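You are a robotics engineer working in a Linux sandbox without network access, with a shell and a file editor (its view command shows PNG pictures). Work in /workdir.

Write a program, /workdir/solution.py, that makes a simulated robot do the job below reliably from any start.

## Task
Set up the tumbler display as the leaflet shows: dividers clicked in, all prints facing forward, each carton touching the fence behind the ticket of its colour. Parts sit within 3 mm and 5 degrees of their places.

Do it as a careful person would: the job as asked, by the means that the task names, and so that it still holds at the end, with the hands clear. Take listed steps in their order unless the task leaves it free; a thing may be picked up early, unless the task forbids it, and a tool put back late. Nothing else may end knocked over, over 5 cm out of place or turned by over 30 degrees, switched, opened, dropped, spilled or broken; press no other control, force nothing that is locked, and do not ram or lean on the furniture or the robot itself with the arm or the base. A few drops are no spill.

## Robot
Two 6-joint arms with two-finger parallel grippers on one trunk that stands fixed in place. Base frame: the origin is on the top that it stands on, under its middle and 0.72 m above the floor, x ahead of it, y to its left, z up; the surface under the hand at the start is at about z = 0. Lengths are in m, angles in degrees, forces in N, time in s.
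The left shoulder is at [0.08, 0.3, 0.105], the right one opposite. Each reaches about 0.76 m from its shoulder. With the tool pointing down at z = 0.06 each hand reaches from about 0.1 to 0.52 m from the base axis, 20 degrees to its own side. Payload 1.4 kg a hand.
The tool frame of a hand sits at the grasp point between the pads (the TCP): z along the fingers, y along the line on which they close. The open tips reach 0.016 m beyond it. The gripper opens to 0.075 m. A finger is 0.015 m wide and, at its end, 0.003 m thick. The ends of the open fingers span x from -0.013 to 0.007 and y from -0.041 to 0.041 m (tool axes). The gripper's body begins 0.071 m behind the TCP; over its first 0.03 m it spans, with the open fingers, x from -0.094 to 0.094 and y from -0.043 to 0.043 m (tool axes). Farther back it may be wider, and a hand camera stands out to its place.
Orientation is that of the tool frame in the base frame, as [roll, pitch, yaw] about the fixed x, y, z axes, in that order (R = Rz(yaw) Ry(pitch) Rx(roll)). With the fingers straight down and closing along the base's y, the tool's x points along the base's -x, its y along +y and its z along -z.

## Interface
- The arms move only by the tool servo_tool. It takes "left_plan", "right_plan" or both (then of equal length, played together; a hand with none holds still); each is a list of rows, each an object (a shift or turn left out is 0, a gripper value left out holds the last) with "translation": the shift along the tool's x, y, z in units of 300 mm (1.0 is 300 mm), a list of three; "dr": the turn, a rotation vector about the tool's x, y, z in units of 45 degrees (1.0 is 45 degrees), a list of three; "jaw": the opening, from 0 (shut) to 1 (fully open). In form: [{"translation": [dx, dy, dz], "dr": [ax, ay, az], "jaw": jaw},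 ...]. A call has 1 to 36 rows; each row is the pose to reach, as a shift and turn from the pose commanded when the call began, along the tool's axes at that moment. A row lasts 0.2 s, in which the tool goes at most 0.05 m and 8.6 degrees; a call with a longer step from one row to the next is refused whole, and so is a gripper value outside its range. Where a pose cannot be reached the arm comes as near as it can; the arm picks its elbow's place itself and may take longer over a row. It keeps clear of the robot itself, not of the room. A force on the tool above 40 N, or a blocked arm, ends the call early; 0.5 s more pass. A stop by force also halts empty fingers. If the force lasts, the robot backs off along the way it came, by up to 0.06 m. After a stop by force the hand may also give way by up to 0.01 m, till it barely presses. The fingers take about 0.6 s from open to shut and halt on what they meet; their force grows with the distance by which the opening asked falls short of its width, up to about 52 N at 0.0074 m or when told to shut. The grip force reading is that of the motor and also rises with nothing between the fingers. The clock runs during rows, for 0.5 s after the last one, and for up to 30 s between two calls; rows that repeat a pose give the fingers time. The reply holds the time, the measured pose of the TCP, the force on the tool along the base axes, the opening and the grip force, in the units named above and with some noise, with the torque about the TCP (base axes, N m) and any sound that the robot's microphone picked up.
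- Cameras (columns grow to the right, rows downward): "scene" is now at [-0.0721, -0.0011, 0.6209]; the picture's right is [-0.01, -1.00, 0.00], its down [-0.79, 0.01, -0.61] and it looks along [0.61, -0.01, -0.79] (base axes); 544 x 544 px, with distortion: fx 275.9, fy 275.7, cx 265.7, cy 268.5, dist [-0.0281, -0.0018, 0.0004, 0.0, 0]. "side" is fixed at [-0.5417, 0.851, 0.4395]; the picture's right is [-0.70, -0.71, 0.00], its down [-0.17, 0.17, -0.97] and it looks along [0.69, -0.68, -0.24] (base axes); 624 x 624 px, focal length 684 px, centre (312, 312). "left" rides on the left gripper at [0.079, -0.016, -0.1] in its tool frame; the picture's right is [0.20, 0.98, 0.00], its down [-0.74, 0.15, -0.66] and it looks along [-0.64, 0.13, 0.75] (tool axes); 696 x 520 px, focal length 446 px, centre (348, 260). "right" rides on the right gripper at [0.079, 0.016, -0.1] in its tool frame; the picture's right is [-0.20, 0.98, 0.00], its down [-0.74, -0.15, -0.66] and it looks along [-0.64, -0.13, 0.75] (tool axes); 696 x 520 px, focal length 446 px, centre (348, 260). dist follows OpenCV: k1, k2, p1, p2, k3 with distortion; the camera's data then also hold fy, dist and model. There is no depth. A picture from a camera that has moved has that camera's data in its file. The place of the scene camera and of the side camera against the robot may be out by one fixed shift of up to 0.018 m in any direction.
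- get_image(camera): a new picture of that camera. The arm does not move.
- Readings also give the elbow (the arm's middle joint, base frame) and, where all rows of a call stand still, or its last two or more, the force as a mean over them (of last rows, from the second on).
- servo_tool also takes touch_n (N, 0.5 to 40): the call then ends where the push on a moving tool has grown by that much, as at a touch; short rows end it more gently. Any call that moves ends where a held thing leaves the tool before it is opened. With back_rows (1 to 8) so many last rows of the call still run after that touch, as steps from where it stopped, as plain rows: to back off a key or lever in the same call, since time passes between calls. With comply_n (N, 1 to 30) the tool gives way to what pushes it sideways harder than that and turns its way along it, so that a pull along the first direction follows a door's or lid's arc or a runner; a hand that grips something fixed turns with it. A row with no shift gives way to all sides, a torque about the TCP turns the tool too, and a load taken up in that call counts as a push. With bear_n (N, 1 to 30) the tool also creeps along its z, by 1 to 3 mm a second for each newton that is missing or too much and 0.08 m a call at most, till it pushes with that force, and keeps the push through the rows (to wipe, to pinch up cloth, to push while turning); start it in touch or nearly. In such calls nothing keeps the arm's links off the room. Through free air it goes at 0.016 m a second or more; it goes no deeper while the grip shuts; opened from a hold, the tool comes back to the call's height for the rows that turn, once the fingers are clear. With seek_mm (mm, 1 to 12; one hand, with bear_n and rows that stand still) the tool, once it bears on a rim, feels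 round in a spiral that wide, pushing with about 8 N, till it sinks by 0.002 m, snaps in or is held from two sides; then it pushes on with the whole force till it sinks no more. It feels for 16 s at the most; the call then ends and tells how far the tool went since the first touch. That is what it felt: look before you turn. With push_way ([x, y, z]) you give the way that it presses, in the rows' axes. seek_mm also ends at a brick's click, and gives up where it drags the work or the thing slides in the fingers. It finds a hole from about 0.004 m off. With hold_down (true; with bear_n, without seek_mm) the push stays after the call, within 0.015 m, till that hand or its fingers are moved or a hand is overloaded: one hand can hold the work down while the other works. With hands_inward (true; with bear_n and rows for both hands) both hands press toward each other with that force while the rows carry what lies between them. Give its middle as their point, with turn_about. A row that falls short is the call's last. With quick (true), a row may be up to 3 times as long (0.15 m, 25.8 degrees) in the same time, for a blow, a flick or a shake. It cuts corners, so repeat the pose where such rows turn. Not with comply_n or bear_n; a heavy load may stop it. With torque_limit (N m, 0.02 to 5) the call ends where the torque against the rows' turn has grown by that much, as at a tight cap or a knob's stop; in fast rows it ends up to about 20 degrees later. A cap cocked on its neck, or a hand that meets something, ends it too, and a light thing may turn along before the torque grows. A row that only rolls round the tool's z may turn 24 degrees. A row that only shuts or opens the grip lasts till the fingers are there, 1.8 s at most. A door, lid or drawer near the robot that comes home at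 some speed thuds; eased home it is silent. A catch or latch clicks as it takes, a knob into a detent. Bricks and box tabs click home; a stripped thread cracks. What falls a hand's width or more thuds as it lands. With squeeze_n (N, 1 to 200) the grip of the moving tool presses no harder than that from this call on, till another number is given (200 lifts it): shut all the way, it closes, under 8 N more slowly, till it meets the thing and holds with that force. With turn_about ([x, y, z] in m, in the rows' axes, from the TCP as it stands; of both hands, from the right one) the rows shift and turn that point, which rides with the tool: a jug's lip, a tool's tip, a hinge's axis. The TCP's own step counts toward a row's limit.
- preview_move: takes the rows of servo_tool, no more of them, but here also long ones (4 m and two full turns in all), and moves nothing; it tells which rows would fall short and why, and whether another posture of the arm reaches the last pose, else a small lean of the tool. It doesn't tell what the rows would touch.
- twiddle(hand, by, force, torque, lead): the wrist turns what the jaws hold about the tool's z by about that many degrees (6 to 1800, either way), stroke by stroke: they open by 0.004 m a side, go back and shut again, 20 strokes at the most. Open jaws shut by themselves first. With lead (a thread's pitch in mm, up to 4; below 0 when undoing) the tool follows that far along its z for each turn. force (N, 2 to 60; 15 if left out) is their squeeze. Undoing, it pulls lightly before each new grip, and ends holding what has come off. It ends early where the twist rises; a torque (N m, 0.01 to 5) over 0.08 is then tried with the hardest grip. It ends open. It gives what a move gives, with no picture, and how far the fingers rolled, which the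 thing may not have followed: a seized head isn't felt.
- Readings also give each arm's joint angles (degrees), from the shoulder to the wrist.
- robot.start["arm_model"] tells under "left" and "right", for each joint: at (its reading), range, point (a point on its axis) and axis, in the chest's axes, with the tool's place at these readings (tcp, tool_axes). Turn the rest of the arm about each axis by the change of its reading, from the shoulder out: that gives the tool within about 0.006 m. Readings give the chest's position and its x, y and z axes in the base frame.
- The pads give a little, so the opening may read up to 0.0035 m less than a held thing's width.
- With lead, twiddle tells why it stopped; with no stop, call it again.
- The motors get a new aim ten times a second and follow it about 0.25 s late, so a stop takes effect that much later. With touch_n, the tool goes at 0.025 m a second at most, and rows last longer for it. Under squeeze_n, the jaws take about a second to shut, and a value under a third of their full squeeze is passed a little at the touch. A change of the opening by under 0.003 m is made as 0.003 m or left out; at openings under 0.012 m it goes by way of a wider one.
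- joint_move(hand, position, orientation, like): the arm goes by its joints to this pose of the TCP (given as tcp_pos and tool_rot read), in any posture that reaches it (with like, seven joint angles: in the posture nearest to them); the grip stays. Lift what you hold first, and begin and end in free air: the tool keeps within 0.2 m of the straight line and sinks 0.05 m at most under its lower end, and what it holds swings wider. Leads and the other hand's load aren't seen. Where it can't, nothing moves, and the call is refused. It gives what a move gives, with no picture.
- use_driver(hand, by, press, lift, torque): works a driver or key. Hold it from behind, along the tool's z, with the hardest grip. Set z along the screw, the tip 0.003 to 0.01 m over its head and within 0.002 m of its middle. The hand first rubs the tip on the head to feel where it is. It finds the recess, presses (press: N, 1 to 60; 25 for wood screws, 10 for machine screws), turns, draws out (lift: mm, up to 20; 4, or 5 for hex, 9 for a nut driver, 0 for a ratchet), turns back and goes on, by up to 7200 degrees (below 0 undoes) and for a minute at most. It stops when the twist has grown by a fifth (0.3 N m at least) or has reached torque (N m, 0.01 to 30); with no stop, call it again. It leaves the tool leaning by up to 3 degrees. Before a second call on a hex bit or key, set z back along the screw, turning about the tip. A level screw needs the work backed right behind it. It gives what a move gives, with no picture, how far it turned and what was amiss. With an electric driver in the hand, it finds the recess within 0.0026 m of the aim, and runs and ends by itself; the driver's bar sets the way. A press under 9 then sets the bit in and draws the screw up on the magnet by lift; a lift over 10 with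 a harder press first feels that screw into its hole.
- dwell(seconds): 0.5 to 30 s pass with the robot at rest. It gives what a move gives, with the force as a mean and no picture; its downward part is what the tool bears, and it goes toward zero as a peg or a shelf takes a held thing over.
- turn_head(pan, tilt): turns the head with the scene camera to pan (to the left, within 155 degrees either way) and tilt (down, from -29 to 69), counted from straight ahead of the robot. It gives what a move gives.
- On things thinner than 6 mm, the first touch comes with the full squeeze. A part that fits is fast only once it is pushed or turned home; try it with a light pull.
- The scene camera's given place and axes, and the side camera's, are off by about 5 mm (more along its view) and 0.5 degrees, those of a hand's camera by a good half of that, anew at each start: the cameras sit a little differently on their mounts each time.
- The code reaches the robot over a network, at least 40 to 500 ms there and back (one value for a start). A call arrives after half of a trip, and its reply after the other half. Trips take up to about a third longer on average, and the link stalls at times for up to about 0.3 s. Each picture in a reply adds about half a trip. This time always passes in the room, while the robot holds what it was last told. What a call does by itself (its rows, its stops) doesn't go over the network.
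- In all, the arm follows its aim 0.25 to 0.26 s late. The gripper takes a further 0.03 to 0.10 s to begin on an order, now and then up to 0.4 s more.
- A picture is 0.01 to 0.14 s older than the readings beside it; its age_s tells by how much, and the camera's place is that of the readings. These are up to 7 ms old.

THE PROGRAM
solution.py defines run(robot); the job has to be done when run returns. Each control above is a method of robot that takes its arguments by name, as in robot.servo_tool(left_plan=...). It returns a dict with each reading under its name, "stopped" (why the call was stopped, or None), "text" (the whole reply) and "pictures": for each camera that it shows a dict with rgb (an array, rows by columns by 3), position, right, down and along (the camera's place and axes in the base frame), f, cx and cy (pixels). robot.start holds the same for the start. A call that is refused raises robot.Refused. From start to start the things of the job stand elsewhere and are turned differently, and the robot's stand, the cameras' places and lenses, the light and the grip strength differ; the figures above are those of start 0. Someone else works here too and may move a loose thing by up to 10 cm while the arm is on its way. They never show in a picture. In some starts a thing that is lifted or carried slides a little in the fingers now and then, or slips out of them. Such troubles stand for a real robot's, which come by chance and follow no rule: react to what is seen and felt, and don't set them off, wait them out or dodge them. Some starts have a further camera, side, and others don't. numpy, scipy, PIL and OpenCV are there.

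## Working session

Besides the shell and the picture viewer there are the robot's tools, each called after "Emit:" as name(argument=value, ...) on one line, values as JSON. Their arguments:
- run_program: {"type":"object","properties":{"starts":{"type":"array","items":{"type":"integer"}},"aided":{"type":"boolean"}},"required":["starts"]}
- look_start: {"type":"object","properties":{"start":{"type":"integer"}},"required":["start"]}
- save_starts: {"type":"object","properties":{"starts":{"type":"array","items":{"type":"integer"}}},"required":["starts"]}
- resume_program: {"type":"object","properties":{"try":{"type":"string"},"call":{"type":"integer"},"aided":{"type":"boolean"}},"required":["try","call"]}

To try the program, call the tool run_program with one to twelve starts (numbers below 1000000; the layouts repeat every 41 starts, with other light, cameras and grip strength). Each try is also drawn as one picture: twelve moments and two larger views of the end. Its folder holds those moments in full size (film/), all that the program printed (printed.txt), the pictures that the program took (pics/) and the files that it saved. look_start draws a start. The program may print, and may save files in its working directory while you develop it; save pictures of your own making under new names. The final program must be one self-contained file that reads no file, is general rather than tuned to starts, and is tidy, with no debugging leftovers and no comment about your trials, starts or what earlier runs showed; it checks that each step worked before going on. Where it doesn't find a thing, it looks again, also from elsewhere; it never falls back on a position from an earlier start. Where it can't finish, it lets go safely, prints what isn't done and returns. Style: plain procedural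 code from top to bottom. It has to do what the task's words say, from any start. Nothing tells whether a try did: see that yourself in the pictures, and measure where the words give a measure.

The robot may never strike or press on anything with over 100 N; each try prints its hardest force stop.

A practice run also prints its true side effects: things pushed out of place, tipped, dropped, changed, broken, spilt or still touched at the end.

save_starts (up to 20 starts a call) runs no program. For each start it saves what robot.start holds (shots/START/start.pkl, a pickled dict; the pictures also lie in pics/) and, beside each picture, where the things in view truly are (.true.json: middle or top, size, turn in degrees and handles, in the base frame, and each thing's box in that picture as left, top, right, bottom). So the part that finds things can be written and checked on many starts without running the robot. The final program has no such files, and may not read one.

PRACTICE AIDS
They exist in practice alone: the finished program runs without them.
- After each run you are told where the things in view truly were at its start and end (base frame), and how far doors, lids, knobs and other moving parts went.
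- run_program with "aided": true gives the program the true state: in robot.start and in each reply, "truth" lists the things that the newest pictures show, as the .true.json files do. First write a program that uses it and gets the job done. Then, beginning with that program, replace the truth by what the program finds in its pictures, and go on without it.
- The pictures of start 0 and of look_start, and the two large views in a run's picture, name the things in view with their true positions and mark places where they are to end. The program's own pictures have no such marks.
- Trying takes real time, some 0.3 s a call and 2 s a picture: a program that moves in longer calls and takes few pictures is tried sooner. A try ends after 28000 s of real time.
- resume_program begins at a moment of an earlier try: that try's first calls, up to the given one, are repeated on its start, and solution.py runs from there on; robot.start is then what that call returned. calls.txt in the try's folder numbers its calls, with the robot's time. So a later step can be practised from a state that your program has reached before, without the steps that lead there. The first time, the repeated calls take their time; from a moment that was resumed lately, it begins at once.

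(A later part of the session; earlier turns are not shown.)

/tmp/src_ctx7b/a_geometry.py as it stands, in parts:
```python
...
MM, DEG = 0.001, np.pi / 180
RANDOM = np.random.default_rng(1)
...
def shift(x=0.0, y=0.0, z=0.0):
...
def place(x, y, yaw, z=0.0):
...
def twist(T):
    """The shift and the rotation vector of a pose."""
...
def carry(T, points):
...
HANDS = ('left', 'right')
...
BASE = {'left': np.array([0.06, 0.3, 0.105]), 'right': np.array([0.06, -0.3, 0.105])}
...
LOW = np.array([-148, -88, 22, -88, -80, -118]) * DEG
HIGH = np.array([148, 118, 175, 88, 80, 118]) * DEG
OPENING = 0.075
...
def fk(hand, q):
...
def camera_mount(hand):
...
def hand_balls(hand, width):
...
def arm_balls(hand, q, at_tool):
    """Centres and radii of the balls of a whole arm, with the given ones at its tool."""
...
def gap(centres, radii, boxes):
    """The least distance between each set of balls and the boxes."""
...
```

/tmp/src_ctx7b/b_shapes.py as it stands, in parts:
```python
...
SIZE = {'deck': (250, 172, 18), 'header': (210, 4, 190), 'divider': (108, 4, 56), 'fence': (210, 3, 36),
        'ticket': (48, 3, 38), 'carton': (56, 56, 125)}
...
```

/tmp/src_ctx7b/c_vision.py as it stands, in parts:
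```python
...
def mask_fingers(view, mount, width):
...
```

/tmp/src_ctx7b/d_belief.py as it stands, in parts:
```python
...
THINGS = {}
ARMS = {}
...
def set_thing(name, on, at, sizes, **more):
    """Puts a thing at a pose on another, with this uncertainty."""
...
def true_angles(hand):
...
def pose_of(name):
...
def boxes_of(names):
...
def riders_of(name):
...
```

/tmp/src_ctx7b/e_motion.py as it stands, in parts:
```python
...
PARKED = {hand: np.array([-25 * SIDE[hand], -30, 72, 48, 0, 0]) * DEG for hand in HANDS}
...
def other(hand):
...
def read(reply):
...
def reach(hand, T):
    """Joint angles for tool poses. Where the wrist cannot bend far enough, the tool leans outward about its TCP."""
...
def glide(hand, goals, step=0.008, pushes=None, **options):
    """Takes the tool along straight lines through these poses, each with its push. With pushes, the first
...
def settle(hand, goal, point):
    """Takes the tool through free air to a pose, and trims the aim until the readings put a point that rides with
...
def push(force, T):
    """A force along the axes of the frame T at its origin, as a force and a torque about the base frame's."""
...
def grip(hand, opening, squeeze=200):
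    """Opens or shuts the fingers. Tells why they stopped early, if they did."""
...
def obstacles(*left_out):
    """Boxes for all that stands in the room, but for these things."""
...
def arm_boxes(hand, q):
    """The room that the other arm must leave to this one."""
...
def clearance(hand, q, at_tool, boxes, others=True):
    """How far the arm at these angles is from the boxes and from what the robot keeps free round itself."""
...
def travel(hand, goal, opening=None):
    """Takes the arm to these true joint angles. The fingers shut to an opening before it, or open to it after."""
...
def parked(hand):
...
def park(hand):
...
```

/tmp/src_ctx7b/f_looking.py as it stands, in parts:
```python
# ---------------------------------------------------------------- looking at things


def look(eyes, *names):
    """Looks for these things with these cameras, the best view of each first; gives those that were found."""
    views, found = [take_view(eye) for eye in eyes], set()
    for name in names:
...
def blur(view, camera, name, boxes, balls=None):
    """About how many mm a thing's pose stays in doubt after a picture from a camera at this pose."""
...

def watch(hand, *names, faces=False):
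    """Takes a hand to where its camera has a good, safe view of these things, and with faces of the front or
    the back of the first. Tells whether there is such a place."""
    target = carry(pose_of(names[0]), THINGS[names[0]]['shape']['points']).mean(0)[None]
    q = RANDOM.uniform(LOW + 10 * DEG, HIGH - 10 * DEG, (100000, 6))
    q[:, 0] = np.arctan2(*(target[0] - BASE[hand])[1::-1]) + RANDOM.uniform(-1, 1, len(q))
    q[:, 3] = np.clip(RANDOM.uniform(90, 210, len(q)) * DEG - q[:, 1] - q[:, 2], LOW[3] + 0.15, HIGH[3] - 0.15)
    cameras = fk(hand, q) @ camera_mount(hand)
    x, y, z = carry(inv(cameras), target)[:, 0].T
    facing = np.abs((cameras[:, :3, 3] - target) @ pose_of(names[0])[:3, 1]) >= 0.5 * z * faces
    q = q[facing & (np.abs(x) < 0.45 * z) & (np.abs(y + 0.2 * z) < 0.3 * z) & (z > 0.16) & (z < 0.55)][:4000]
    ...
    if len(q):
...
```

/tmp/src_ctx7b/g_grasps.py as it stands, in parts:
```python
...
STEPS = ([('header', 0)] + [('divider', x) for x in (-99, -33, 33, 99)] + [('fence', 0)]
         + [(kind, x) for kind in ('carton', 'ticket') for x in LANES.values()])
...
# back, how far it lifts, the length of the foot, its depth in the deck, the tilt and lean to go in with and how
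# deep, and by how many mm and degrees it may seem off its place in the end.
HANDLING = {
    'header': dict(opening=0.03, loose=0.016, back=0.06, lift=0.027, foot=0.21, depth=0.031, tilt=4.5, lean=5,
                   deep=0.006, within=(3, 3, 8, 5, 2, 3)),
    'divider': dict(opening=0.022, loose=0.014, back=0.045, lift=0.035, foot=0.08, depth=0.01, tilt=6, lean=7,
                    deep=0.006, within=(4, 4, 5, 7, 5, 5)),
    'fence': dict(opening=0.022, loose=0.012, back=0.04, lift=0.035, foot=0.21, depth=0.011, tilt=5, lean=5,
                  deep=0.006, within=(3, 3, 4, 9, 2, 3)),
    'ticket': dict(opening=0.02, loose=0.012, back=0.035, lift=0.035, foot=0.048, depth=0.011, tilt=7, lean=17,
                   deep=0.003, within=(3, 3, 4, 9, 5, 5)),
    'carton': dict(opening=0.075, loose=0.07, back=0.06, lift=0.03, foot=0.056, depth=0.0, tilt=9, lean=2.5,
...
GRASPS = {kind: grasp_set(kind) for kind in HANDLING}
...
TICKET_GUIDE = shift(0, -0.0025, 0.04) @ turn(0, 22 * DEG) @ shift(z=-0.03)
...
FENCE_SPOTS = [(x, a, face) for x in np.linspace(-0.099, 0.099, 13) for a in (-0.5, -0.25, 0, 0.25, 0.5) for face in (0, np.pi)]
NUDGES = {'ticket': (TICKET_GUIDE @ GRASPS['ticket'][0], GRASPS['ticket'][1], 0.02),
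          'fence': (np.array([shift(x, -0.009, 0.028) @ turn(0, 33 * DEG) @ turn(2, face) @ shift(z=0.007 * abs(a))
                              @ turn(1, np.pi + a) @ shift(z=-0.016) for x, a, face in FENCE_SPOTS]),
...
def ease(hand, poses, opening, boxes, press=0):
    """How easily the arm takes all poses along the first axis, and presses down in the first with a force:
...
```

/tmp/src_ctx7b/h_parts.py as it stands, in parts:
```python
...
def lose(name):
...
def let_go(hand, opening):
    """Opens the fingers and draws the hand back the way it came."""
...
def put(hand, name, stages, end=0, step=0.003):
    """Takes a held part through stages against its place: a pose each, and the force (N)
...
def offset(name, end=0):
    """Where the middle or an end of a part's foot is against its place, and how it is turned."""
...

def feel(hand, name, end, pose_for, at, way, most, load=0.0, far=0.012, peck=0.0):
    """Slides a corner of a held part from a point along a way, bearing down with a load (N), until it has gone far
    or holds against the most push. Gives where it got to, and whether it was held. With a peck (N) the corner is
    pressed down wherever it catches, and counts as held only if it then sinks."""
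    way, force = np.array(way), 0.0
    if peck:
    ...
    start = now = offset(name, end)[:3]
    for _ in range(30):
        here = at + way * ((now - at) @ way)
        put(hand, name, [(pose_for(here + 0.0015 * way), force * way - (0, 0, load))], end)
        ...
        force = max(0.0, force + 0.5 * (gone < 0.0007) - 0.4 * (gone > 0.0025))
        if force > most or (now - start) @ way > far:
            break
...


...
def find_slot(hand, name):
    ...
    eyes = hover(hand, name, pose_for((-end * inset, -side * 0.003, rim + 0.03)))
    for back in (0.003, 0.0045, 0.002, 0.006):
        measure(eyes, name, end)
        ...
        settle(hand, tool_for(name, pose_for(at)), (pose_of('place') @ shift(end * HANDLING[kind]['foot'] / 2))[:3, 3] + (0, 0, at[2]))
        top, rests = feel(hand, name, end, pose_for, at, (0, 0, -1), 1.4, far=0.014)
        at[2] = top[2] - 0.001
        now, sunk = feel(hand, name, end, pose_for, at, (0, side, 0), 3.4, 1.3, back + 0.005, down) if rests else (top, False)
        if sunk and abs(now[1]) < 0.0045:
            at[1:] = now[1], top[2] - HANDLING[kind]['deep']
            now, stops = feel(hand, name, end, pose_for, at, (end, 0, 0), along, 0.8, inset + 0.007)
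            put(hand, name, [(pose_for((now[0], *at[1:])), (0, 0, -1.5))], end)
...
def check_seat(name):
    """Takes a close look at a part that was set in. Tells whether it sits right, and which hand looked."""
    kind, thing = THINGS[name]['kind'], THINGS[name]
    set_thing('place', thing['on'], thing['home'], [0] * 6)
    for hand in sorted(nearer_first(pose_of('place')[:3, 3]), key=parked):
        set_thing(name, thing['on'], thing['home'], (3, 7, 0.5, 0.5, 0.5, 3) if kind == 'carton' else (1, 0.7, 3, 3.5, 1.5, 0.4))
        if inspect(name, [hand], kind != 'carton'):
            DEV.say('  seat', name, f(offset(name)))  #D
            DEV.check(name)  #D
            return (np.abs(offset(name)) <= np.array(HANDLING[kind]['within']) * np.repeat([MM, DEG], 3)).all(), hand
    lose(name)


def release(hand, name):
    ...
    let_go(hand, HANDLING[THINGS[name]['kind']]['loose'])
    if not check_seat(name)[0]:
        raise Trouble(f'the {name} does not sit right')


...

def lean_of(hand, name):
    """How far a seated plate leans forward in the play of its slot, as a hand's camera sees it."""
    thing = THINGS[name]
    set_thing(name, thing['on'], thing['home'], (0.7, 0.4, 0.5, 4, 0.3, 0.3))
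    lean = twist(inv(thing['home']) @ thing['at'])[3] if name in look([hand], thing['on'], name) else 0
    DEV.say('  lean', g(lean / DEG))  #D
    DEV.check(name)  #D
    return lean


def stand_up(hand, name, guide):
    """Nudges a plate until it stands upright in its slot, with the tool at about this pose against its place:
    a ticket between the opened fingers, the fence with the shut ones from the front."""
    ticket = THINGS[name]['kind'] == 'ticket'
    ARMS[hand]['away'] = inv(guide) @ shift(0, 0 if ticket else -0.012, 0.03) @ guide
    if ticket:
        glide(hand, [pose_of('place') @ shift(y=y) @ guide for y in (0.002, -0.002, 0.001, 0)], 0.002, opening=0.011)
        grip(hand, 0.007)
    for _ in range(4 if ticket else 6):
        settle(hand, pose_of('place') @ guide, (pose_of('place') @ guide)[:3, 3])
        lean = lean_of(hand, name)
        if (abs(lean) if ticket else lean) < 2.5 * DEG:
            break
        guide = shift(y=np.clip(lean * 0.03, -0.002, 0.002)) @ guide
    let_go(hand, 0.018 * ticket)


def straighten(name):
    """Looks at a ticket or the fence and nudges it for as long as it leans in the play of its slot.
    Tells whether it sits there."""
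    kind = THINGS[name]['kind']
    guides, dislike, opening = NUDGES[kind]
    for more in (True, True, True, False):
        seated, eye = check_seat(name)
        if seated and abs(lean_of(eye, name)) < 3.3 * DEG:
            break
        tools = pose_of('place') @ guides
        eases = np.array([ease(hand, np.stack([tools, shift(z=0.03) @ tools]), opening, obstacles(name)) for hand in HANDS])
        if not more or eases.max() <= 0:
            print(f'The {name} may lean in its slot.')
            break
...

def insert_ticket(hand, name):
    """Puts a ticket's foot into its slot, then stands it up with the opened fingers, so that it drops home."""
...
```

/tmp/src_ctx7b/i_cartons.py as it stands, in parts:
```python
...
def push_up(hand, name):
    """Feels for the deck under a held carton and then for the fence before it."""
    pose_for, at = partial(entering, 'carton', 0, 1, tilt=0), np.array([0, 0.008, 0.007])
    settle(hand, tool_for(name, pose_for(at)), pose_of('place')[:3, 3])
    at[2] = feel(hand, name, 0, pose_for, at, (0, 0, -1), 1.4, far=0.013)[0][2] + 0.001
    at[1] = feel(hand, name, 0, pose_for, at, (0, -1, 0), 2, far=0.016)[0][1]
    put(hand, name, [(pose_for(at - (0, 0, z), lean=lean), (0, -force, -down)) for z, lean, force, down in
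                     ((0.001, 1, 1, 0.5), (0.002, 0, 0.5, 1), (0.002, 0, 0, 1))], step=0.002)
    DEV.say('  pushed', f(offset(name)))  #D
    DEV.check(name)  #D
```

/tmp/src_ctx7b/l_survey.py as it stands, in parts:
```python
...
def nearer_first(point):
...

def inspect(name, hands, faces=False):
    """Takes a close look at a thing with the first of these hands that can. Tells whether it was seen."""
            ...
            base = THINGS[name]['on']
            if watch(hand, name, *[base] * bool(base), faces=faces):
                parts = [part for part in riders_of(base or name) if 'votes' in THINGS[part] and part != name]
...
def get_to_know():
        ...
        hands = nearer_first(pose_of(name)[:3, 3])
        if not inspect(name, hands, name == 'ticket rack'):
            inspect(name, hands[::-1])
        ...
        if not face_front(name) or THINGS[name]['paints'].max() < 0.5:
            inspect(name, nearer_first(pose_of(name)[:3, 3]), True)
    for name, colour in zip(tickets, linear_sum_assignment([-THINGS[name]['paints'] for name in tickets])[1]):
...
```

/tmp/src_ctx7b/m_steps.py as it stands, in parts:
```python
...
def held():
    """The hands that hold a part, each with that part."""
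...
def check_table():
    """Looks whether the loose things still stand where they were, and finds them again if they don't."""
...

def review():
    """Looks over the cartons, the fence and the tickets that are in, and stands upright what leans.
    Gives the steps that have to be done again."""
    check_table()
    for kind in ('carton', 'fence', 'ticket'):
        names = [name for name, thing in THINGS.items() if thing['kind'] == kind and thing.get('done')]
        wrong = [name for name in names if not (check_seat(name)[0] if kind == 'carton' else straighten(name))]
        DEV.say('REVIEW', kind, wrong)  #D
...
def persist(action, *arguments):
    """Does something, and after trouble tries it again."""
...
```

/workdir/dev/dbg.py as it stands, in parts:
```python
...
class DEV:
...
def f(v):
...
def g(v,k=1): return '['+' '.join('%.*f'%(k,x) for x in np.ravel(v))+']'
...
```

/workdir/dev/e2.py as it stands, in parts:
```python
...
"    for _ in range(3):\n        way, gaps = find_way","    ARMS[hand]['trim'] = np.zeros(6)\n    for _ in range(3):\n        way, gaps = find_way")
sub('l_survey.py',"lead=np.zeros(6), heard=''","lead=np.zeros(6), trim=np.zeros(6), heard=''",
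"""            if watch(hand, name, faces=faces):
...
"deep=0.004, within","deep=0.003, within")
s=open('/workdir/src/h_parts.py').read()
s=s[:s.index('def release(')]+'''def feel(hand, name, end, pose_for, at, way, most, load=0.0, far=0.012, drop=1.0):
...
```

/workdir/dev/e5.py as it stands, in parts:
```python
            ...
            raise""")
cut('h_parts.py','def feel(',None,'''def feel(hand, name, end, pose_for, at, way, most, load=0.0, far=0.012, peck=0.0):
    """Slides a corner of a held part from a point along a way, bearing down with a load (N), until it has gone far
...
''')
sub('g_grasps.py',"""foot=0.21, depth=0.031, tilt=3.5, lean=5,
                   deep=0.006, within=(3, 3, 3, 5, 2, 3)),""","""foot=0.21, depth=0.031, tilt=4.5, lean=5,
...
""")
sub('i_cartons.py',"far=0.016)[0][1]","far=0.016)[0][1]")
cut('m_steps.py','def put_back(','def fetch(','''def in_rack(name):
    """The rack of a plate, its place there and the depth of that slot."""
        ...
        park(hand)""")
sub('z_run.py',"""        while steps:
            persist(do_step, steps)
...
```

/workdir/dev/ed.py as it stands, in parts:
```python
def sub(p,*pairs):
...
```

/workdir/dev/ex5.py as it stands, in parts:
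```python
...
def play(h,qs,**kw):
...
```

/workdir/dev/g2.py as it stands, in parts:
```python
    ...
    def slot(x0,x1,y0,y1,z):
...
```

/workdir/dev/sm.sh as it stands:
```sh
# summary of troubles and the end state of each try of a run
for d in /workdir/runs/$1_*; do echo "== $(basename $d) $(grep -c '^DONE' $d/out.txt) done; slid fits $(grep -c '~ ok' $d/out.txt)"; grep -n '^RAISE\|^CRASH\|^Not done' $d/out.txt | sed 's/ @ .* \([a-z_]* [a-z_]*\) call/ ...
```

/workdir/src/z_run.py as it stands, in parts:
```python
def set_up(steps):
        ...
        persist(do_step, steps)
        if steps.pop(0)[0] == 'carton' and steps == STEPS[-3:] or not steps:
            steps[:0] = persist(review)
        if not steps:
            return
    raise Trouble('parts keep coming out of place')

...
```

```bash
cd /workdir/dev; cat ed.py; cat > e20.py <<'E'
from ed import sub
sub('h_parts.py',
'''def feel(hand, name, end, pose_for, at, way, most, load=0.0, far=0.012, peck=0.0):
    """Slides a corner of a held part from a point along a way, bearing down with a load (N), until it has gone far
    or holds against the most push. Gives where it got to, and whether it was held. With a peck (N) the corner is
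    pressed down wherever it catches, and counts as held only if it then sinks."""''',
'''def feel(hand, name, end, pose_for, at, way, mark, most, load=0.0, peck=0.0):
    """Slides a corner of a held part from a point along a way, bearing down with a load (N), until it has passed
    a mark on that way or holds against the most push. Gives where it got to, and whether it was held. With a
    peck (N) the corner is pressed down wherever it catches, and counts as held only if it then sinks."""''',
"if force > most or (now - start) @ way > far:", "if force > most or now @ way > mark:",
"for _ in range(30):\n        here", "for _ in range(36):\n        here",
"for back in (0.003, 0.0045, 0.002, 0.006):", "for back in (0.0035, 0.005, 0.0025, 0.0065):",
"(0, 0, -1), 1.4, far=0.014)", "(0, 0, -1), 0.006 - rim, 1.4)",
"(0, side, 0), 3.4, 1.3, back + 0.005, down)", "(0, side, 0), 0.005, 3.4, 1.3, down)",
"(end, 0, 0), along, 0.8, inset + 0.007)", "(end, 0, 0), 0.009, along, 0.8)",
'''    """Takes a close look at a part that was set in. Tells whether it sits right, and which hand looked."""
    kind, thing = THINGS[name]['kind'], THINGS[name]
    set_thing('place', thing['on'], thing['home'], [0] * 6)
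    for hand in sorted(nearer_first(pose_of('place')[:3, 3]), key=parked):
        set_thing(name, thing['on'], thing['home'], (3, 7, 0.5, 0.5, 0.5, 3) if kind == 'carton' else (1, 0.7, 3, 3.5, 1.5, 0.4))
        if inspect(name, [hand], kind != 'carton'):
            DEV.say('  seat', name, f(offset(name)))  #D
            DEV.check(name)  #D
            return (np.abs(offset(name)) <= np.array(HANDLING[kind]['within']) * np.repeat([MM, DEG], 3)).all(), hand
    lose(name)
''',
'''    """Takes a close look at a part that was set in. Tells whether it sits right."""
    kind, thing = THINGS[name]['kind'], THINGS[name]
    facing = ANYHOW if kind == 'carton' else FACE_ON
    set_thing('place', thing['on'], thing['home'], [0] * 6)
    thing['at'] = thing['home']
    for hand in best_eyes(name, facing) * 2:
        set_thing(name, thing['on'], thing['home'], (3, 7, 0.5, 0.5, 0.5, 3) if kind == 'carton' else (1, 0.7, 3, 3.5, 1.5, 0.4))
        if inspect(name, [hand], facing):
            DEV.say('  seat', name, f(offset(name)))  #D
            DEV.check(name)  #D
            return (np.abs(offset(name)) <= np.array(HANDLING[kind]['within']) * np.repeat([MM, DEG], 3)).all()
    lose(name)
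''',
"if not check_seat(name)[0]:", "if not check_seat(name):",
)
s=open('/workdir/src/h_parts.py').read()
a=s.index('def lean_of'); b=s.index('def insert_ticket')
s=s[:a]+'''def lean_of(hand, name):
    """How far a seated plate leans forward in the play of its slot, as a hand's camera sees it; NaN if it doesn't."""
    thing = THINGS[name]
    set_thing(name, thing['on'], thing['home'], (0.7, 0.4, 0.4, 0.8 * HANDLING[thing['kind']]['play'], 0.3, 0.3))
    lean = twist(inv(thing['home']) @ thing['at'])[3] if name in look([hand], thing['on'], name) else np.nan
    DEV.say('  lean', name, g(lean / DEG))  #D
    DEV.check(name)  #D
    return lean


def leans(name):
    """Looks along a seated plate, and tells whether it leans by over half of its play."""
    for hand in best_eyes(name, EDGE_ON):
        park(other(hand))
        if watch(hand, name, THINGS[name]['on'], facing=EDGE_ON):
            lean = lean_of(hand, name)
            if not np.isnan(lean):
                return abs(lean) > 0.55 * HANDLING[THINGS[name]['kind']]['play'] * DEG
    return True


def stand_up(hand, name, guide):
    """Nudges a plate until it stands upright in its slot, with the tool at about this pose against its place:
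    the fence with the shut fingers from the front, the others between the opened ones."""
    kind = THINGS[name]['kind']
    _, thickness, height = np.array(SIZE[kind]) * MM
    straddles = kind != 'fence'
    ARMS[hand]['away'] = inv(guide) @ shift(0, 0 if straddles else -0.012, 0.03) @ guide
    if straddles:
        glide(hand, [pose_of('place') @ shift(y=y) @ guide for y in (0.002, -0.002, 0.001, 0)], 0.002, opening=thickness + 0.008)
        grip(hand, thickness + 0.004)
    for _ in range(4 if straddles else 6):
        settle(hand, pose_of('place') @ guide, (pose_of('place') @ guide)[:3, 3])
        lean = lean_of(hand, name)
        if not (abs(lean) if straddles else lean) > 0.45 * HANDLING[kind]['play'] * DEG:
            break
        guide = shift(y=np.clip(0.8 * lean * height, -0.002, 0.002)) @ guide
    let_go(hand, 0.018 * straddles)


def straighten(name):
    """Looks at a plate and nudges it for as long as it leans in the play of its slot. Tells whether it sits there."""
    guides, dislike, opening = NUDGES[THINGS[name]['kind']]
    for more in (True, True, True, False):
        seated = check_seat(name)
        if seated and not leans(name):
            break
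        tools = pose_of('place') @ guides
        eases = np.array([ease(hand, np.stack([tools, shift(z=0.03) @ tools]), opening, obstacles(name)) for hand in HANDS])
        if not more or eases.max() <= 0:
            print(f'The {name} may lean in its slot.')
            break
        liking = eases - 0.5 * dislike + RANDOM.uniform(0, 0.15, eases.shape)
        k, chosen = np.unravel_index(np.where(eases > 0, liking, -9).argmax(), eases.shape)
        hand, guide = HANDS[k], guides[chosen]
        DEV.say('NUDGE', name, hand, f(guide), eases.max())  #D
        park(other(hand))
        travel(hand, reach(hand, pose_of('place') @ shift(z=0.03) @ guide), opening)
        ARMS[hand]['away'] = inv(guide) @ shift(z=0.03) @ guide
        for z in (0.016, 0):
            look([hand], THINGS[name]['on'], name)
            goal = pose_of('place') @ shift(z=z) @ guide
            settle(hand, goal, (goal @ shift(z=0.016))[:3, 3])
        stand_up(hand, name, guide)
    return seated


'''+s[b:]
open('/workdir/src/h_parts.py','w').write(s)
sub('i_cartons.py',
'''    """Feels for the deck under a held carton and then for the fence before it."""
    pose_for, at = partial(entering, 'carton', 0, 1, tilt=0), np.array([0, 0.008, 0.007])
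''','''    """Feels for the deck under a held carton and then for the fence before it.
    One that is held by its sides would swing in the fingers, so it goes only just as far as the fence."""
    pose_for, at = partial(entering, 'carton', 0, 1, tilt=0), np.array([0, 0.008, 0.007])
    swings = abs(THINGS[name]['at'][1, 0]) > 0.5
''',
"(0, 0, -1), 1.4, far=0.013)", "(0, 0, -1), 0.006, 1.4)",
"(0, -1, 0), 2, far=0.016)", "(0, -1, 0), 0.0018 if swings else 0.008, 2)",
'''    put(hand, name, [(pose_for(at - (0, 0, z), lean=lean), (0, -force, -down)) for z, lean, force, down in
                     ((0.001, 1, 1, 0.5), (0.002, 0, 0.5, 1), (0.002, 0, 0, 1))], step=0.002)
''','''    stages = [(0.001, 1, 0, 0.3), (0.002, 1, 0, 0.7)] if swings else [(0.001, 1, 1, 0.5), (0.002, 0, 0.5, 1), (0.002, 0, 0, 1)]
    put(hand, name, [(pose_for(at - (0, 0, z), lean=lean), (0, -force, -down)) for z, lean, force, down in stages], step=0.002)
''')
s=open('/workdir/src/f_looking.py').read()
a=s.index('def watch')
s=s[:a]+'''def viewpoint(hand, names, facing, others=True):
    """How good the best safe view of these things is for a hand's camera (less is better), and the joint angles
    for it. The other arm counts as it stands, or as parked."""
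    target = carry(pose_of(names[0]), THINGS[names[0]]['shape']['points']).mean(0)[None]
    q = RANDOM.uniform(LOW + 10 * DEG, HIGH - 10 * DEG, (100000, 6))
    q[:, 0] = np.arctan2(*(target[0] - BASE[hand])[1::-1]) + RANDOM.uniform(-1, 1, len(q))
    q[:, 3] = np.clip(RANDOM.uniform(90, 210, len(q)) * DEG - q[:, 1] - q[:, 2], LOW[3] + 0.15, HIGH[3] - 0.15)
    cameras = fk(hand, q) @ camera_mount(hand)
    x, y, z = carry(inv(cameras), target)[:, 0].T
    square = np.abs((cameras[:, :3, 3] - target) @ pose_of(names[0])[:3, 1]) / norm([x, y, z], axis=0)
    q = q[(square >= facing[0]) & (square <= facing[1]) & (np.abs(x) < 0.45 * z) & (np.abs(y + 0.2 * z) < 0.3 * z)
          & (z > 0.16) & (z < 0.55)][:4000]
    rest = true_angles(other(hand)) if others else PARKED[other(hand)]
    room = clearance(hand, q, hand_balls(hand, OPENING), obstacles() + boxes_of(riders_of(other(hand))), others)
    room *= gap(*arm_balls(hand, q, hand_balls(hand, OPENING)), arm_boxes(other(hand), rest)) > 0.06
    q = q[room > max(0.012, min(0.04, 0.7 * room.max(initial=0)))][:200 if others else 80]
    view = {'K': ARMS[hand]['K'], 'free': np.pad(np.full((480, 656), 9.0), 20)}
    mask_fingers(view, camera_mount(hand), OPENING)
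    balls = arm_balls(other(hand), rest, hand_balls(other(hand), ARMS[other(hand)]['width']))
    boxes = [b for b in boxes_of(THINGS) if gap(target[None], 0, [b]) < 0.2]
    costs = [sum(blur(view, camera, name, boxes, balls) for name in names) for camera in fk(hand, q) @ camera_mount(hand)]
    costs += 0.15 * norm(q - true_angles(hand), axis=1)
    DEV.say('    watch', hand, names, len(q), g(np.sort(costs)[:3], 2))  #D
    return (costs.min(), q[costs.argmin()]) if len(q) else (np.inf, None)


def best_eyes(name, facing):
    """The hands, the one first whose camera sees a part and its base better; one that is at work is preferred."""
    return sorted(HANDS, key=lambda hand: viewpoint(hand, (name, THINGS[name]['on']), facing, False)[0] * (1 + 0.3 * parked(hand)))


def watch(hand, *names, facing=ANYHOW):
    """Takes a hand to where its camera has a good view of these things. Tells whether there is such a place."""
    _, q = viewpoint(hand, names, facing)
    if q is not None:
        travel(hand, q, OPENING)
    return q is not None
'''
s=s.replace('''looking at things

''','''looking at things

# How squarely a camera is to look at a thing's front or back, from and to.
ANYHOW, FACE_ON, EDGE_ON = (0, 1), (0.47, 1), (0, 0.4)

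''',1)
open('/workdir/src/f_looking.py','w').write(s)
sub('l_survey.py','def inspect(name, hands, faces=False):','def inspect(name, hands, facing=ANYHOW):','faces=faces','facing=facing',
"inspect(name, hands, name == 'ticket rack')","inspect(name, hands, FACE_ON if name == 'ticket rack' else ANYHOW)",
"nearer_first(pose_of(name)[:3, 3]), True)","nearer_first(pose_of(name)[:3, 3]), FACE_ON)")
sub('m_steps.py',"nearer_first(pose_of(name)[:3, 3]), True)","nearer_first(pose_of(name)[:3, 3]), FACE_ON)",
'''def review():
    """Looks over the cartons, the fence and the tickets that are in, and stands upright what leans.
    Gives the steps that have to be done again."""
    check_table()
    for kind in ('carton', 'fence', 'ticket'):''','''def review(*kinds):
    """Looks over the parts of these kinds, and stands upright what leans. Gives the steps that have to be done again."""
    check_table()
    for kind in kinds:''',
"(check_seat(name)[0] if kind == 'carton' else straighten(name))","(check_seat if kind == 'carton' else straighten)(name)")
sub('z_run.py','''        if steps.pop(0)[0] == 'carton' and steps == STEPS[-3:] or not steps:
            steps[:0] = persist(review)
        if not steps:
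            return
''','''        if steps.pop(0)[0] == 'carton' and steps == STEPS[-3:]:
            steps[:0] = persist(review, 'carton', 'fence')
        if not steps:
            steps[:0] = persist(review, 'carton', 'header', 'fence', 'ticket', 'carton')
        if not steps:
            return
''')
sub('g_grasps.py',
"deep=0.006, within=(3, 3, 8, 5, 2, 3)","deep=0.006, play=2.2, within=(3, 3, 8, 5, 2, 3)",
"deep=0.006, within=(3, 3, 4, 9, 2, 3)","deep=0.006, play=5.2, within=(3, 3, 4, 9, 2, 3)",
"deep=0.003, within","deep=0.003, play=5.2, within",
"# deep, and by how many mm and degrees it may seem off its place in the end.","# deep, how far it can lean in its slot, and by how many mm and degrees it may seem off its place in the end.",
'''NUDGES = {'ticket': (TICKET_GUIDE @ GRASPS['ticket'][0], GRASPS['ticket'][1], 0.02),
''','''ON_TOP = (GRASPS['header'][0][:, 2, 3] > 0.15) & (np.abs(GRASPS['header'][0][:, 0, 3]) < 0.078)
NUDGES = {'header': (shift(z=0.026) @ GRASPS['header'][0][ON_TOP], GRASPS['header'][1][ON_TOP], 0.03),
          'ticket': (TICKET_GUIDE @ GRASPS['ticket'][0], GRASPS['ticket'][1], 0.02),
''')
E
python3 e20.py; grep -n "faces\|feel(" ../src/*.py | cut -c1-170; python3 build.py; python3 names.py | grep -v 'shadows\|unused . \|unused .* in '
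```

```text
def sub(p,*pairs):
    p='../src/'+p if not p.startswith('.') else p; s=open(p).read()
    for a,b in zip(pairs[::2],pairs[1::2]):
        assert s.count(a)==1,(p,a,s.count(a))
        s=s.replace(a,b)
    open(p,'w').write(s)
../src/g_grasps.py:50:    faces = np.arange(0, 360, 90 if kind == 'carton' else 180) * DEG
../src/g_grasps.py:52:                      @ turn(1, np.pi + a * DEG) for x, z, a in spots for face in faces])
../src/g_grasps.py:60:    return poses[free], np.repeat(dislike, len(faces))[free], shift(*away[free].T)
../src/h_parts.py:104:def feel(hand, name, end, pose_for, at, way, mark, most, load=0.0, peck=0.0):
../src/h_parts.py:157:        top, rests = feel(hand, name, end, pose_for, at, (0, 0, -1), 0.006 - rim, 1.4)
../src/h_parts.py:159:        now, sunk = feel(hand, name, end, pose_for, at, (0, side, 0), 0.005, 3.4, 1.3, down) if rests else (top, False)
../src/h_parts.py:162:            now, stops = feel(hand, name, end, pose_for, at, (end, 0, 0), 0.009, along, 0.8)
../src/i_cartons.py:69:        raise Trouble(f'the {name} faces the wrong way')
../src/i_cartons.py:93:    at[2] = feel(hand, name, 0, pose_for, at, (0, 0, -1), 0.006, 1.4)[0][2] + 0.001
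../src/i_cartons.py:94:    at[1] = feel(hand, name, 0, pose_for, at, (0, -1, 0), 0.0018 if swings else 0.008, 2)[0][1]
unused globals {'setup_truth', 'grasp_set', '_', 'restore', 'os', 'time'}
long lines [148, 578, 579, 612, 820, 916, 952, 956, 991, 1045, 1165, 1318, 1370, 1372, 1383, 1407, 1437, 1476, 1518, 1624, 1625, 1645, 1646, 1689, 1775, 2149, 2152, 2159, 2172, 2177, 2188, 2214, 2218, 2219, 2220, 2230, 2234, 2243] 2249
```

Emit:
run_program(starts=[247,250,254,255,256,257], aided=true)

```text
start 247: the program ran to its end; ended at 2597 s after 1564 calls; force stops 0; side effects: none; picture: runs/029_start247/film.png
truly, at the start (base frame, m): display deck middle [0.335, -0.071, 0.019], turned -161.0 degrees; front fence middle [0.388, 0.2, 0.023], turned -90.0 degrees; header board middle [0.434, 0.2, 0.1], turned -90.0 degrees; little tumbler carton middle [0.461, -0.337, 0.063], turned 72.0 degrees; yellow price ticket middle [0.22, -0.38, 0.024], turned -90.0 degrees; little tumbler carton middle [0.437, -0.45, 0.063], turned -19.0 degrees; pink price ticket middle [0.22, -0.442, 0.024], turned -90.0 degrees; little tumbler carton middle [0.341, -0.305, 0.063], turned 89.0 degrees; blue price ticket middle [0.22, -0.318, 0.024], turned -90.0 degrees; lane divider middle [0.26, 0.23, 0.034], turned -90.0 degrees; lane divider middle [0.26, 0.19, 0.034], turned -90.0 degrees; lane divider middle [0.26, 0.15, 0.034], turned -90.0 degrees; lane divider middle [0.26, 0.11, 0.034], turned -90.0 degrees; leaflet middle [0.634, -0.163, 0.133], turned -87.0 degrees; tumbler shipping case middle [0.65, 0.41, 0.068], turned -87.0 degrees
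truly, at the end (base frame, m): display deck middle [0.325, -0.128, 0.019], turned -89.0 degrees; front fence middle [0.272, -0.128, 0.025], turned 91.0 degrees; header board middle [0.396, -0.126, 0.102], turned -89.0 degrees; little tumbler carton middle [0.301, -0.06, 0.081], turned -89.0 degrees; yellow price ticket middle [0.247, -0.064, 0.026], turned 91.0 degrees; little tumbler carton middle [0.303, -0.126, 0.081], turned -88.0 degrees; pink price ticket middle [0.25, -0.13, 0.026], turned -89.0 degrees; little tumbler carton middle [0.304, -0.192, 0.081], turned -89.0 degrees; blue price ticket middle [0.25, -0.196, 0.026], turned -89.0 degrees; lane divider middle [0.335, -0.227, 0.036], turned -89.0 degrees; lane divider middle [0.333, -0.161, 0.036], turned -89.0 degrees; lane divider middle [0.332, -0.095, 0.036], turned -89.0 degrees; lane divider middle [0.33, -0.029, 0.036], turned -89.0 degrees

start 250: the program ran to its end; ended at 2974 s after 1280 calls; force stops 0; side effects: none; picture: runs/029_start250/film.png
truly, at the start (base frame, m): display deck middle [0.234, -0.127, 0.019], turned 163.0 degrees; front fence middle [0.338, 0.15, 0.023], turned -90.0 degrees; header board middle [0.384, 0.15, 0.1], turned -90.0 degrees; little tumbler carton middle [0.305, -0.434, 0.063], turned 102.0 degrees; yellow price ticket middle [0.17, -0.43, 0.024], turned -90.0 degrees; little tumbler carton middle [0.394, -0.466, 0.063], turned 38.0 degrees; pink price ticket middle [0.17, -0.492, 0.024], turned -90.0 degrees; little tumbler carton middle [0.232, -0.312, 0.063], turned 113.0 degrees; blue price ticket middle [0.17, -0.368, 0.024], turned -90.0 degrees; lane divider middle [0.21, 0.18, 0.034], turned -90.0 degrees; lane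 divider middle [0.21, 0.14, 0.034], turned -90.0 degrees; lane divider middle [0.21, 0.1, 0.034], turned -90.0 degrees; lane divider middle [0.21, 0.06, 0.034], turned -90.0 degrees; tumbler shipping case middle [0.6, 0.36, 0.068], turned -87.0 degrees; leaflet middle [0.512, -0.128, 0.133], turned -88.0 degrees
truly, at the end (base frame, m): display deck middle [0.23, -0.094, 0.019], turned -4.0 degrees; front fence middle [0.227, -0.146, 0.025], turned 176.0 degrees; header board middle [0.236, -0.02, 0.102], turned -4.0 degrees; little tumbler carton middle [0.317, -0.57, 0.028], turned -123.0 degrees; yellow price ticket middle [0.17, -0.43, 0.024], turned -90.0 degrees; little tumbler carton middle [0.394, -0.466, 0.063], turned 38.0 degrees; pink price ticket middle [0.17, -0.492, 0.024], turned -90.0 degrees; little tumbler carton middle [0.354, -0.331, 0.028], turned 93.0 degrees; blue price ticket middle [0.17, -0.368, 0.024], turned -90.0 degrees; lane divider middle [0.263, -0.089, 0.036], turned -4.0 degrees; lane divider middle [0.198, -0.084, 0.036], turned -4.0 degrees; lane divider middle [0.132, -0.079, 0.036], turned -4.0 degrees; lane divider middle [0.329, -0.094, 0.036], turned -5.0 degrees
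[name]['at'])[None], 0, ARMS[hand]['away'][None])
                                                                           ~~~~~~~~~~~~~~~~~~^^^^^^
TypeError: 'NoneType' object is not subscriptable

start 254: the program ran to its end; ended at 1491 s after 919 calls; force stops 0; side effects: none; picture: runs/029_start254/film.png
truly, at the start (base frame, m): display deck middle [0.305, -0.028, 0.019], turned 160.0 degrees; front fence middle [0.438, 0.3, 0.023], turned -90.0 degrees; header board middle [0.484, 0.3, 0.1], turned -90.0 degrees; little tumbler carton middle [0.488, -0.201, 0.063], turned 90.0 degrees; yellow price ticket middle [0.27, -0.28, 0.024], turned -90.0 degrees; little tumbler carton middle [0.484, -0.361, 0.063], turned -28.0 degrees; pink price ticket middle [0.27, -0.342, 0.024], turned -90.0 degrees; little tumbler carton middle [0.366, -0.226, 0.063], turned 62.0 degrees; blue price ticket middle [0.27, -0.218, 0.024], turned -90.0 degrees; lane divider middle [0.31, 0.33, 0.034], turned -90.0 degrees; lane divider middle [0.31, 0.29, 0.034], turned -90.0 degrees; lane divider middle [0.31, 0.25, 0.034], turned -90.0 degrees; lane divider middle [0.31, 0.21, 0.034], turned -90.0 degrees; leaflet middle [0.643, -0.085, 0.133], turned -93.0 degrees
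truly, at the end (base frame, m): display deck middle [0.336, 0.006, 0.019], turned -138.0 degrees; front fence middle [0.301, 0.046, 0.025], turned -138.0 degrees; header board middle [0.383, -0.046, 0.102], turned -138.0 degrees; little tumbler carton middle [0.372, 0.068, 0.081], turned -139.0 degrees; yellow price ticket middle [0.335, 0.106, 0.026], turned -138.0 degrees; little tumbler carton middle [0.32, 0.023, 0.081], turned -138.0 degrees; pink price ticket middle [0.286, 0.062, 0.026], turned -138.0 degrees; little tumbler carton middle [0.272, -0.02, 0.081], turned -138.0 degrees; blue price ticket middle [0.237, 0.019, 0.026], turned -138.0 degrees; lane divider middle [0.317, -0.022, 0.036], turned -138.0 degrees; lane divider middle [0.267, -0.065, 0.036], turned -138.0 degrees; lane divider middle [0.366, 0.022, 0.036], turned -139.0 degrees; lane divider middle [0.415, 0.066, 0.036], turned -139.0 degrees

start 255: the program ran to its end; ended at 2041 s after 1327 calls; force stops 1, the hardest at 40 N; side effects: none; picture: runs/029_start255/film.png
truly, at the start (base frame, m): display deck middle [0.303, 0.016, 0.019], turned -5.0 degrees; front fence middle [0.438, 0.3, 0.023], turned -90.0 degrees; header board middle [0.484, 0.3, 0.1], turned -90.0 degrees; little tumbler carton middle [0.522, -0.225, 0.063], turned 61.0 degrees; yellow price ticket middle [0.27, -0.28, 0.024], turned -90.0 degrees; little tumbler carton middle [0.495, -0.328, 0.063], turned 158.0 degrees; pink price ticket middle [0.27, -0.342, 0.024], turned -90.0 degrees; little tumbler carton middle [0.399, -0.132, 0.063], turned 96.0 degrees; blue price ticket middle [0.27, -0.218, 0.024], turned -90.0 degrees; lane divider middle [0.31, 0.33, 0.034],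 turned -90.0 degrees; lane divider middle [0.31, 0.29, 0.034], turned -90.0 degrees; lane divider middle [0.31, 0.25, 0.034], turned -90.0 degrees; lane divider middle [0.31, 0.21, 0.034], turned -90.0 degrees; leaflet middle [0.698, -0.189, 0.133], turned -86.0 degrees
truly, at the end (base frame, m): display deck middle [0.411, -0.07, 0.019], turned -53.0 degrees; front fence middle [0.368, -0.101, 0.025], turned -53.0 degrees; header board middle [0.476, -0.04, 0.076], turned -50.0 degrees; little tumbler carton middle [0.355, -0.026, 0.081], turned -54.0 degrees; yellow price ticket middle [0.31, -0.063, 0.026], turned -53.0 degrees; little tumbler carton middle [0.395, -0.079, 0.081], turned -53.0 degrees; pink price ticket middle [0.35, -0.115, 0.026], turned -53.0 degrees; little tumbler carton middle [0.44, -0.127, 0.081], turned -53.0 degrees; blue price ticket middle [0.27, -0.218, 0.024], turned -90.0 degrees; lane divider middle [0.477, -0.144, 0.036], turned 127.0 degrees; lane divider middle [0.437, -0.091, 0.036], turned 127.0 degrees; lane divider middle [0.397, -0.039, 0.036], turned -53.0 degrees; lane divider middle [0.358, 0.014, 0.036], turned -53.0 degrees

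start 256: the program ran to its end; ended at 1899 s after 1234 calls; force stops 0; side effects: none; picture: runs/029_start256/film.png
truly, at the start (base frame, m): display deck middle [0.333, 0.018, 0.019], turned 13.0 degrees; front fence middle [0.438, 0.3, 0.023], turned -90.0 degrees; header board middle [0.484, 0.3, 0.1], turned -90.0 degrees; little tumbler carton middle [0.483, -0.327, 0.063], turned 82.0 degrees; yellow price ticket middle [0.27, -0.28, 0.024], turned -90.0 degrees; little tumbler carton middle [0.362, -0.322, 0.063], turned 30.0 degrees; pink price ticket middle [0.27, -0.342, 0.024], turned -90.0 degrees; little tumbler carton middle [0.438, -0.145, 0.063], turned 80.0 degrees; blue price ticket middle [0.27, -0.218, 0.024], turned -90.0 degrees; lane divider middle [0.31, 0.33, 0.034], turned -90.0 degrees; lane divider middle [0.31, 0.29, 0.034], turned -90.0 degrees; lane divider middle [0.31, 0.25, 0.034], turned -90.0 degrees; lane divider middle [0.31, 0.21, 0.034], turned -90.0 degrees; leaflet middle [0.687, -0.019, 0.133], turned -87.0 degrees
truly, at the end (base frame, m): display deck middle [0.272, -0.01, 0.019], turned -105.0 degrees; front fence middle [0.221, 0.004, 0.025], turned -105.0 degrees; header board middle [0.342, -0.027, 0.102], turned -105.0 degrees; little tumbler carton middle [0.268, 0.059, 0.081], turned -106.0 degrees; yellow price ticket middle [0.215, 0.074, 0.026], turned -105.0 degrees; little tumbler carton middle [0.251, -0.002, 0.081], turned -105.0 degrees; pink price ticket middle [0.2, 0.009, 0.026], turned -105.0 degrees; little tumbler carton middle [0.233, -0.068, 0.081], turned -105.0 degrees; blue price ticket middle [0.182, -0.054, 0.026], turned -105.0 degrees; lane divider middle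 [0.272, -0.043, 0.036], turned -105.0 degrees; lane divider middle [0.255, -0.107, 0.036], turned -105.0 degrees; lane divider middle [0.305, 0.084, 0.036], turned -105.0 degrees; lane divider middle [0.288, 0.02, 0.036], turned -105.0 degrees

start 257: the program ran to its end; ended at 2104 s after 1026 calls; force stops 1, the hardest at 40 N; side effects: none; picture: runs/029_start257/film.png
truly, at the start (base frame, m): display deck middle [0.384, -0.189, 0.019], turned 76.0 degrees; front fence middle [0.388, 0.15, 0.023], turned -90.0 degrees; header board middle [0.434, 0.15, 0.1], turned -90.0 degrees; little tumbler carton middle [0.447, -0.457, 0.063], turned 52.0 degrees; yellow price ticket middle [0.22, -0.43, 0.024], turned -90.0 degrees; little tumbler carton middle [0.317, -0.475, 0.063], turned 80.0 degrees; pink price ticket middle [0.22, -0.492, 0.024], turned -90.0 degrees; little tumbler carton middle [0.281, -0.394, 0.063], turned -97.0 degrees; blue price ticket middle [0.22, -0.368, 0.024], turned -90.0 degrees; lane divider middle [0.26, 0.18, 0.034], turned -90.0 degrees; lane divider middle [0.26, 0.14, 0.034], turned -90.0 degrees; lane divider middle [0.26, 0.1, 0.034], turned -90.0 degrees; lane divider middle [0.26, 0.06, 0.034], turned -90.0 degrees; tumbler shipping case middle [0.65, 0.36, 0.068], turned -87.0 degrees
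truly, at the end (base frame, m): display deck middle [0.377, -0.195, 0.019], turned -2.0 degrees; front fence middle [0.376, -0.248, 0.025], turned 178.0 degrees; header board middle [0.379, -0.121, 0.102], turned -2.0 degrees; little tumbler carton middle [0.309, -0.216, 0.081], turned -2.0 degrees; yellow price ticket middle [0.22, -0.43, 0.024], turned -90.0 degrees; little tumbler carton middle [0.254, 0.337, 0.028], turned -100.0 degrees; pink price ticket middle [0.22, -0.492, 0.024], turned -90.0 degrees; little tumbler carton middle [0.441, -0.215, 0.081], turned -1.0 degrees; blue price ticket middle [0.22, -0.368, 0.024], turned -90.0 degrees; lane divider middle [0.476, -0.19, 0.036], turned -2.0 degrees; lane divider middle [0.41, -0.188, 0.036], turned -2.0 degrees; lane divider middle [0.279, -0.184, 0.036], turned -2.0 degrees; lane divider middle [0.345, -0.186, 0.036], turned -2.0 degrees
```

```bash
cd /workdir; cp -r src /tmp/src_ctx8a; bash dev/sm.sh 029 150 14; cat dev/endchk.py
```

```text
== 029_start247 14 done; slid fits 1
1172:RAISE 1 the header is not where it was @ close_on lose 958
  END 12 seen; fence(-0.9,-1.0,0.0 t5 w0) carton(-2.4,-0.3,0.0 t0 w0) !ticket(0.6,-1.9,0.0 t3 w-180) carton(-2.4,0.5,0.0 t0 w1) carton(-2.4,0.4,0.0 t0 w0)
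== 029_start250 6 done; slid fits 0
81:RAISE 1 the blue carton slipped out of the fingers @ send check_grips 38
273:RAISE 2 the blue carton is not where it was @ close_on lose 97
384:RAISE 3 the blue carton is not where it was @ close_on lose 132
517:RAISE 4 the blue carton is not where it was @ close_on lose 173
592:RAISE 5 the blue carton is not where it was @ close_on lose 201
748:RAISE 6 the blue carton is nowhere to be seen @ check_table survey 245
1263:RAISE 7 there is no clear way for the arm @ travel find_way 729
1410:RAISE 8 the blue carton is nowhere to be seen @ check_table survey 773
1555:RAISE 9 the blue carton is nowhere to be seen @ check_table survey 815
1700:RAISE 10 the blue carton is nowhere to be seen @ check_table survey 857
1845:RAISE 11 the blue carton is nowhere to be seen @ check_table survey 899
1991:RAISE 12 the blue carton is nowhere to be seen @ check_table survey 942
2136:RAISE 13 the blue carton is nowhere to be seen @ check_table survey 984
2349:RAISE 14 the blue carton is nowhere to be seen @ check_table survey 1046
  END 0 seen; 
== 029_start254 12 done; slid fits 1
  END 12 seen; 
== 029_start255 11 done; slid fits 0
1277:RAISE 1 the ticket 3 does not sit right @ set_in insert_ticket 1010
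1530:RAISE 2 the header is not where it was @ close_on lose 1262
1562:RAISE 3 the header is not where it was @ close_on lose 1274
1594:RAISE 4 the header is not where it was @ close_on lose 1286
1616:RAISE 5 the header is not where it was @ close_on lose 1294
1639:RAISE 6 the header is not where it was @ close_on lose 1303
1661:RAISE 7 the header is not where it was @ close_on lose 1311
1694:RAISE 8 the header is not where it was @ close_on lose 1325
1696:RAISE 9 the header is not where it was @ set_up persist 1325
1697:Not done: the ticket at 0 mm, the ticket at 66 mm (the header is not where it was).
  END 12 seen; fence(-1.1,-1.0,0.0 t5 w0) !board(15.2,-2.0,-26.0 t37 w3) !carton(-2.8,4.3,0.0 t0 w-1) ticket(-0.4,-1.4,0.0 t5 w0) !carton(-2.4,4.3,0.0 t0 w0) ticket(-0.8,-0.8,0.0 t5 w0) !carton(-3.0,11.4,0.0 t0 w0) !ticket(-32.7,-126.7,-2.0 t0 w-37)
== 029_start256 12 done; slid fits 0
  END 12 seen; fence(-0.3,-0.9,0.0 t5 w0) ticket(-0.4,-1.8,0.0 t5 w0)
== 029_start257 9 done; slid fits 8
133:RAISE 1 the header is not where it was @ close_on lose 104
425:RAISE 2 the fence is not where it was @ close_on lose 386
792:RAISE 3 the hand met something @ shelve settle 699
804:RAISE 4 the pink carton slipped out of the fingers @ send check_grips 707
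856:RAISE 5 the pink carton is not where it was @ close_on lose 735
936:RAISE 6 the pink carton is not where it was @ close_on lose 770
1066:RAISE 7 the pink carton is nowhere to be seen @ check_table survey 813
1184:RAISE 8 the pink carton is not where it was @ close_on lose 859
1430:RAISE 9 the pink carton is nowhere to be seen @ check_table survey 940
1560:RAISE 10 the pink carton is nowhere to be seen @ check_table survey 981
1562:RAISE 11 the pink carton is nowhere to be seen @ set_up persist 981
1563:Not done: the carton at 0 mm, the ticket at -66 mm, the ticket at 0 mm, the ticket at 66 mm (the pink carton is nowhere to be seen).
  END 12 seen; fence(0.9,-1.0,0.0 t5 w0) !ticket(-82.7,-165.3,-2.0 t0 w-88) !carton(-75.5,549.9,-53.0 t90 w-98) !ticket(-146.5,-227.3,-2.0 t0 w-88) !carton(-1.3,4.7,0.0 t0 w1) !ticket(-216.9,-103.4,-2.0 t0 w-88)
import sys,re
bad=[];n=0
for l in open(sys.argv[1]+'/out.txt'):
    m=re.match(r'END (.*) \[(.*)\] tilt (\d+) yaw (-?\d+)',l)
    if not m: continue
    name=m[1]; x,y,z=map(float,m[2].split()); t=int(m[3]); w=int(m[4])
    if 'header' in name: G=(0,72,102);per=360
    elif 'fence' in name: G=(0,-52,25);per=180
    elif 'divider' in name: G=(min((-99,-33,33,99),key=lambda a:abs(a-x)),8,36);per=180;w-=90
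    elif 'carton' in name: G=(min((-66,0,66),key=lambda a:abs(a-x)),-22.5,81);per=360
    elif 'ticket' in name: G=({'y':-66,'p':0,'b':66}[name[0]],-75,26);per=360
    else: continue
    n+=1; d=(x-G[0],y-G[1],z-G[2]); w=(w+per/2)%per-per/2; r=sum(a*a for a in d)**.5
    if r>2.4 or t>=4 or abs(w)>=4: bad.append('%s%s(%.1f,%.1f,%.1f t%d w%d)'%('!' if r>3.3 or t>5 or abs(w)>5 else '',name.split()[-1],*d,t,w))
print('  END',n,'seen;',' '.join(bad))
```

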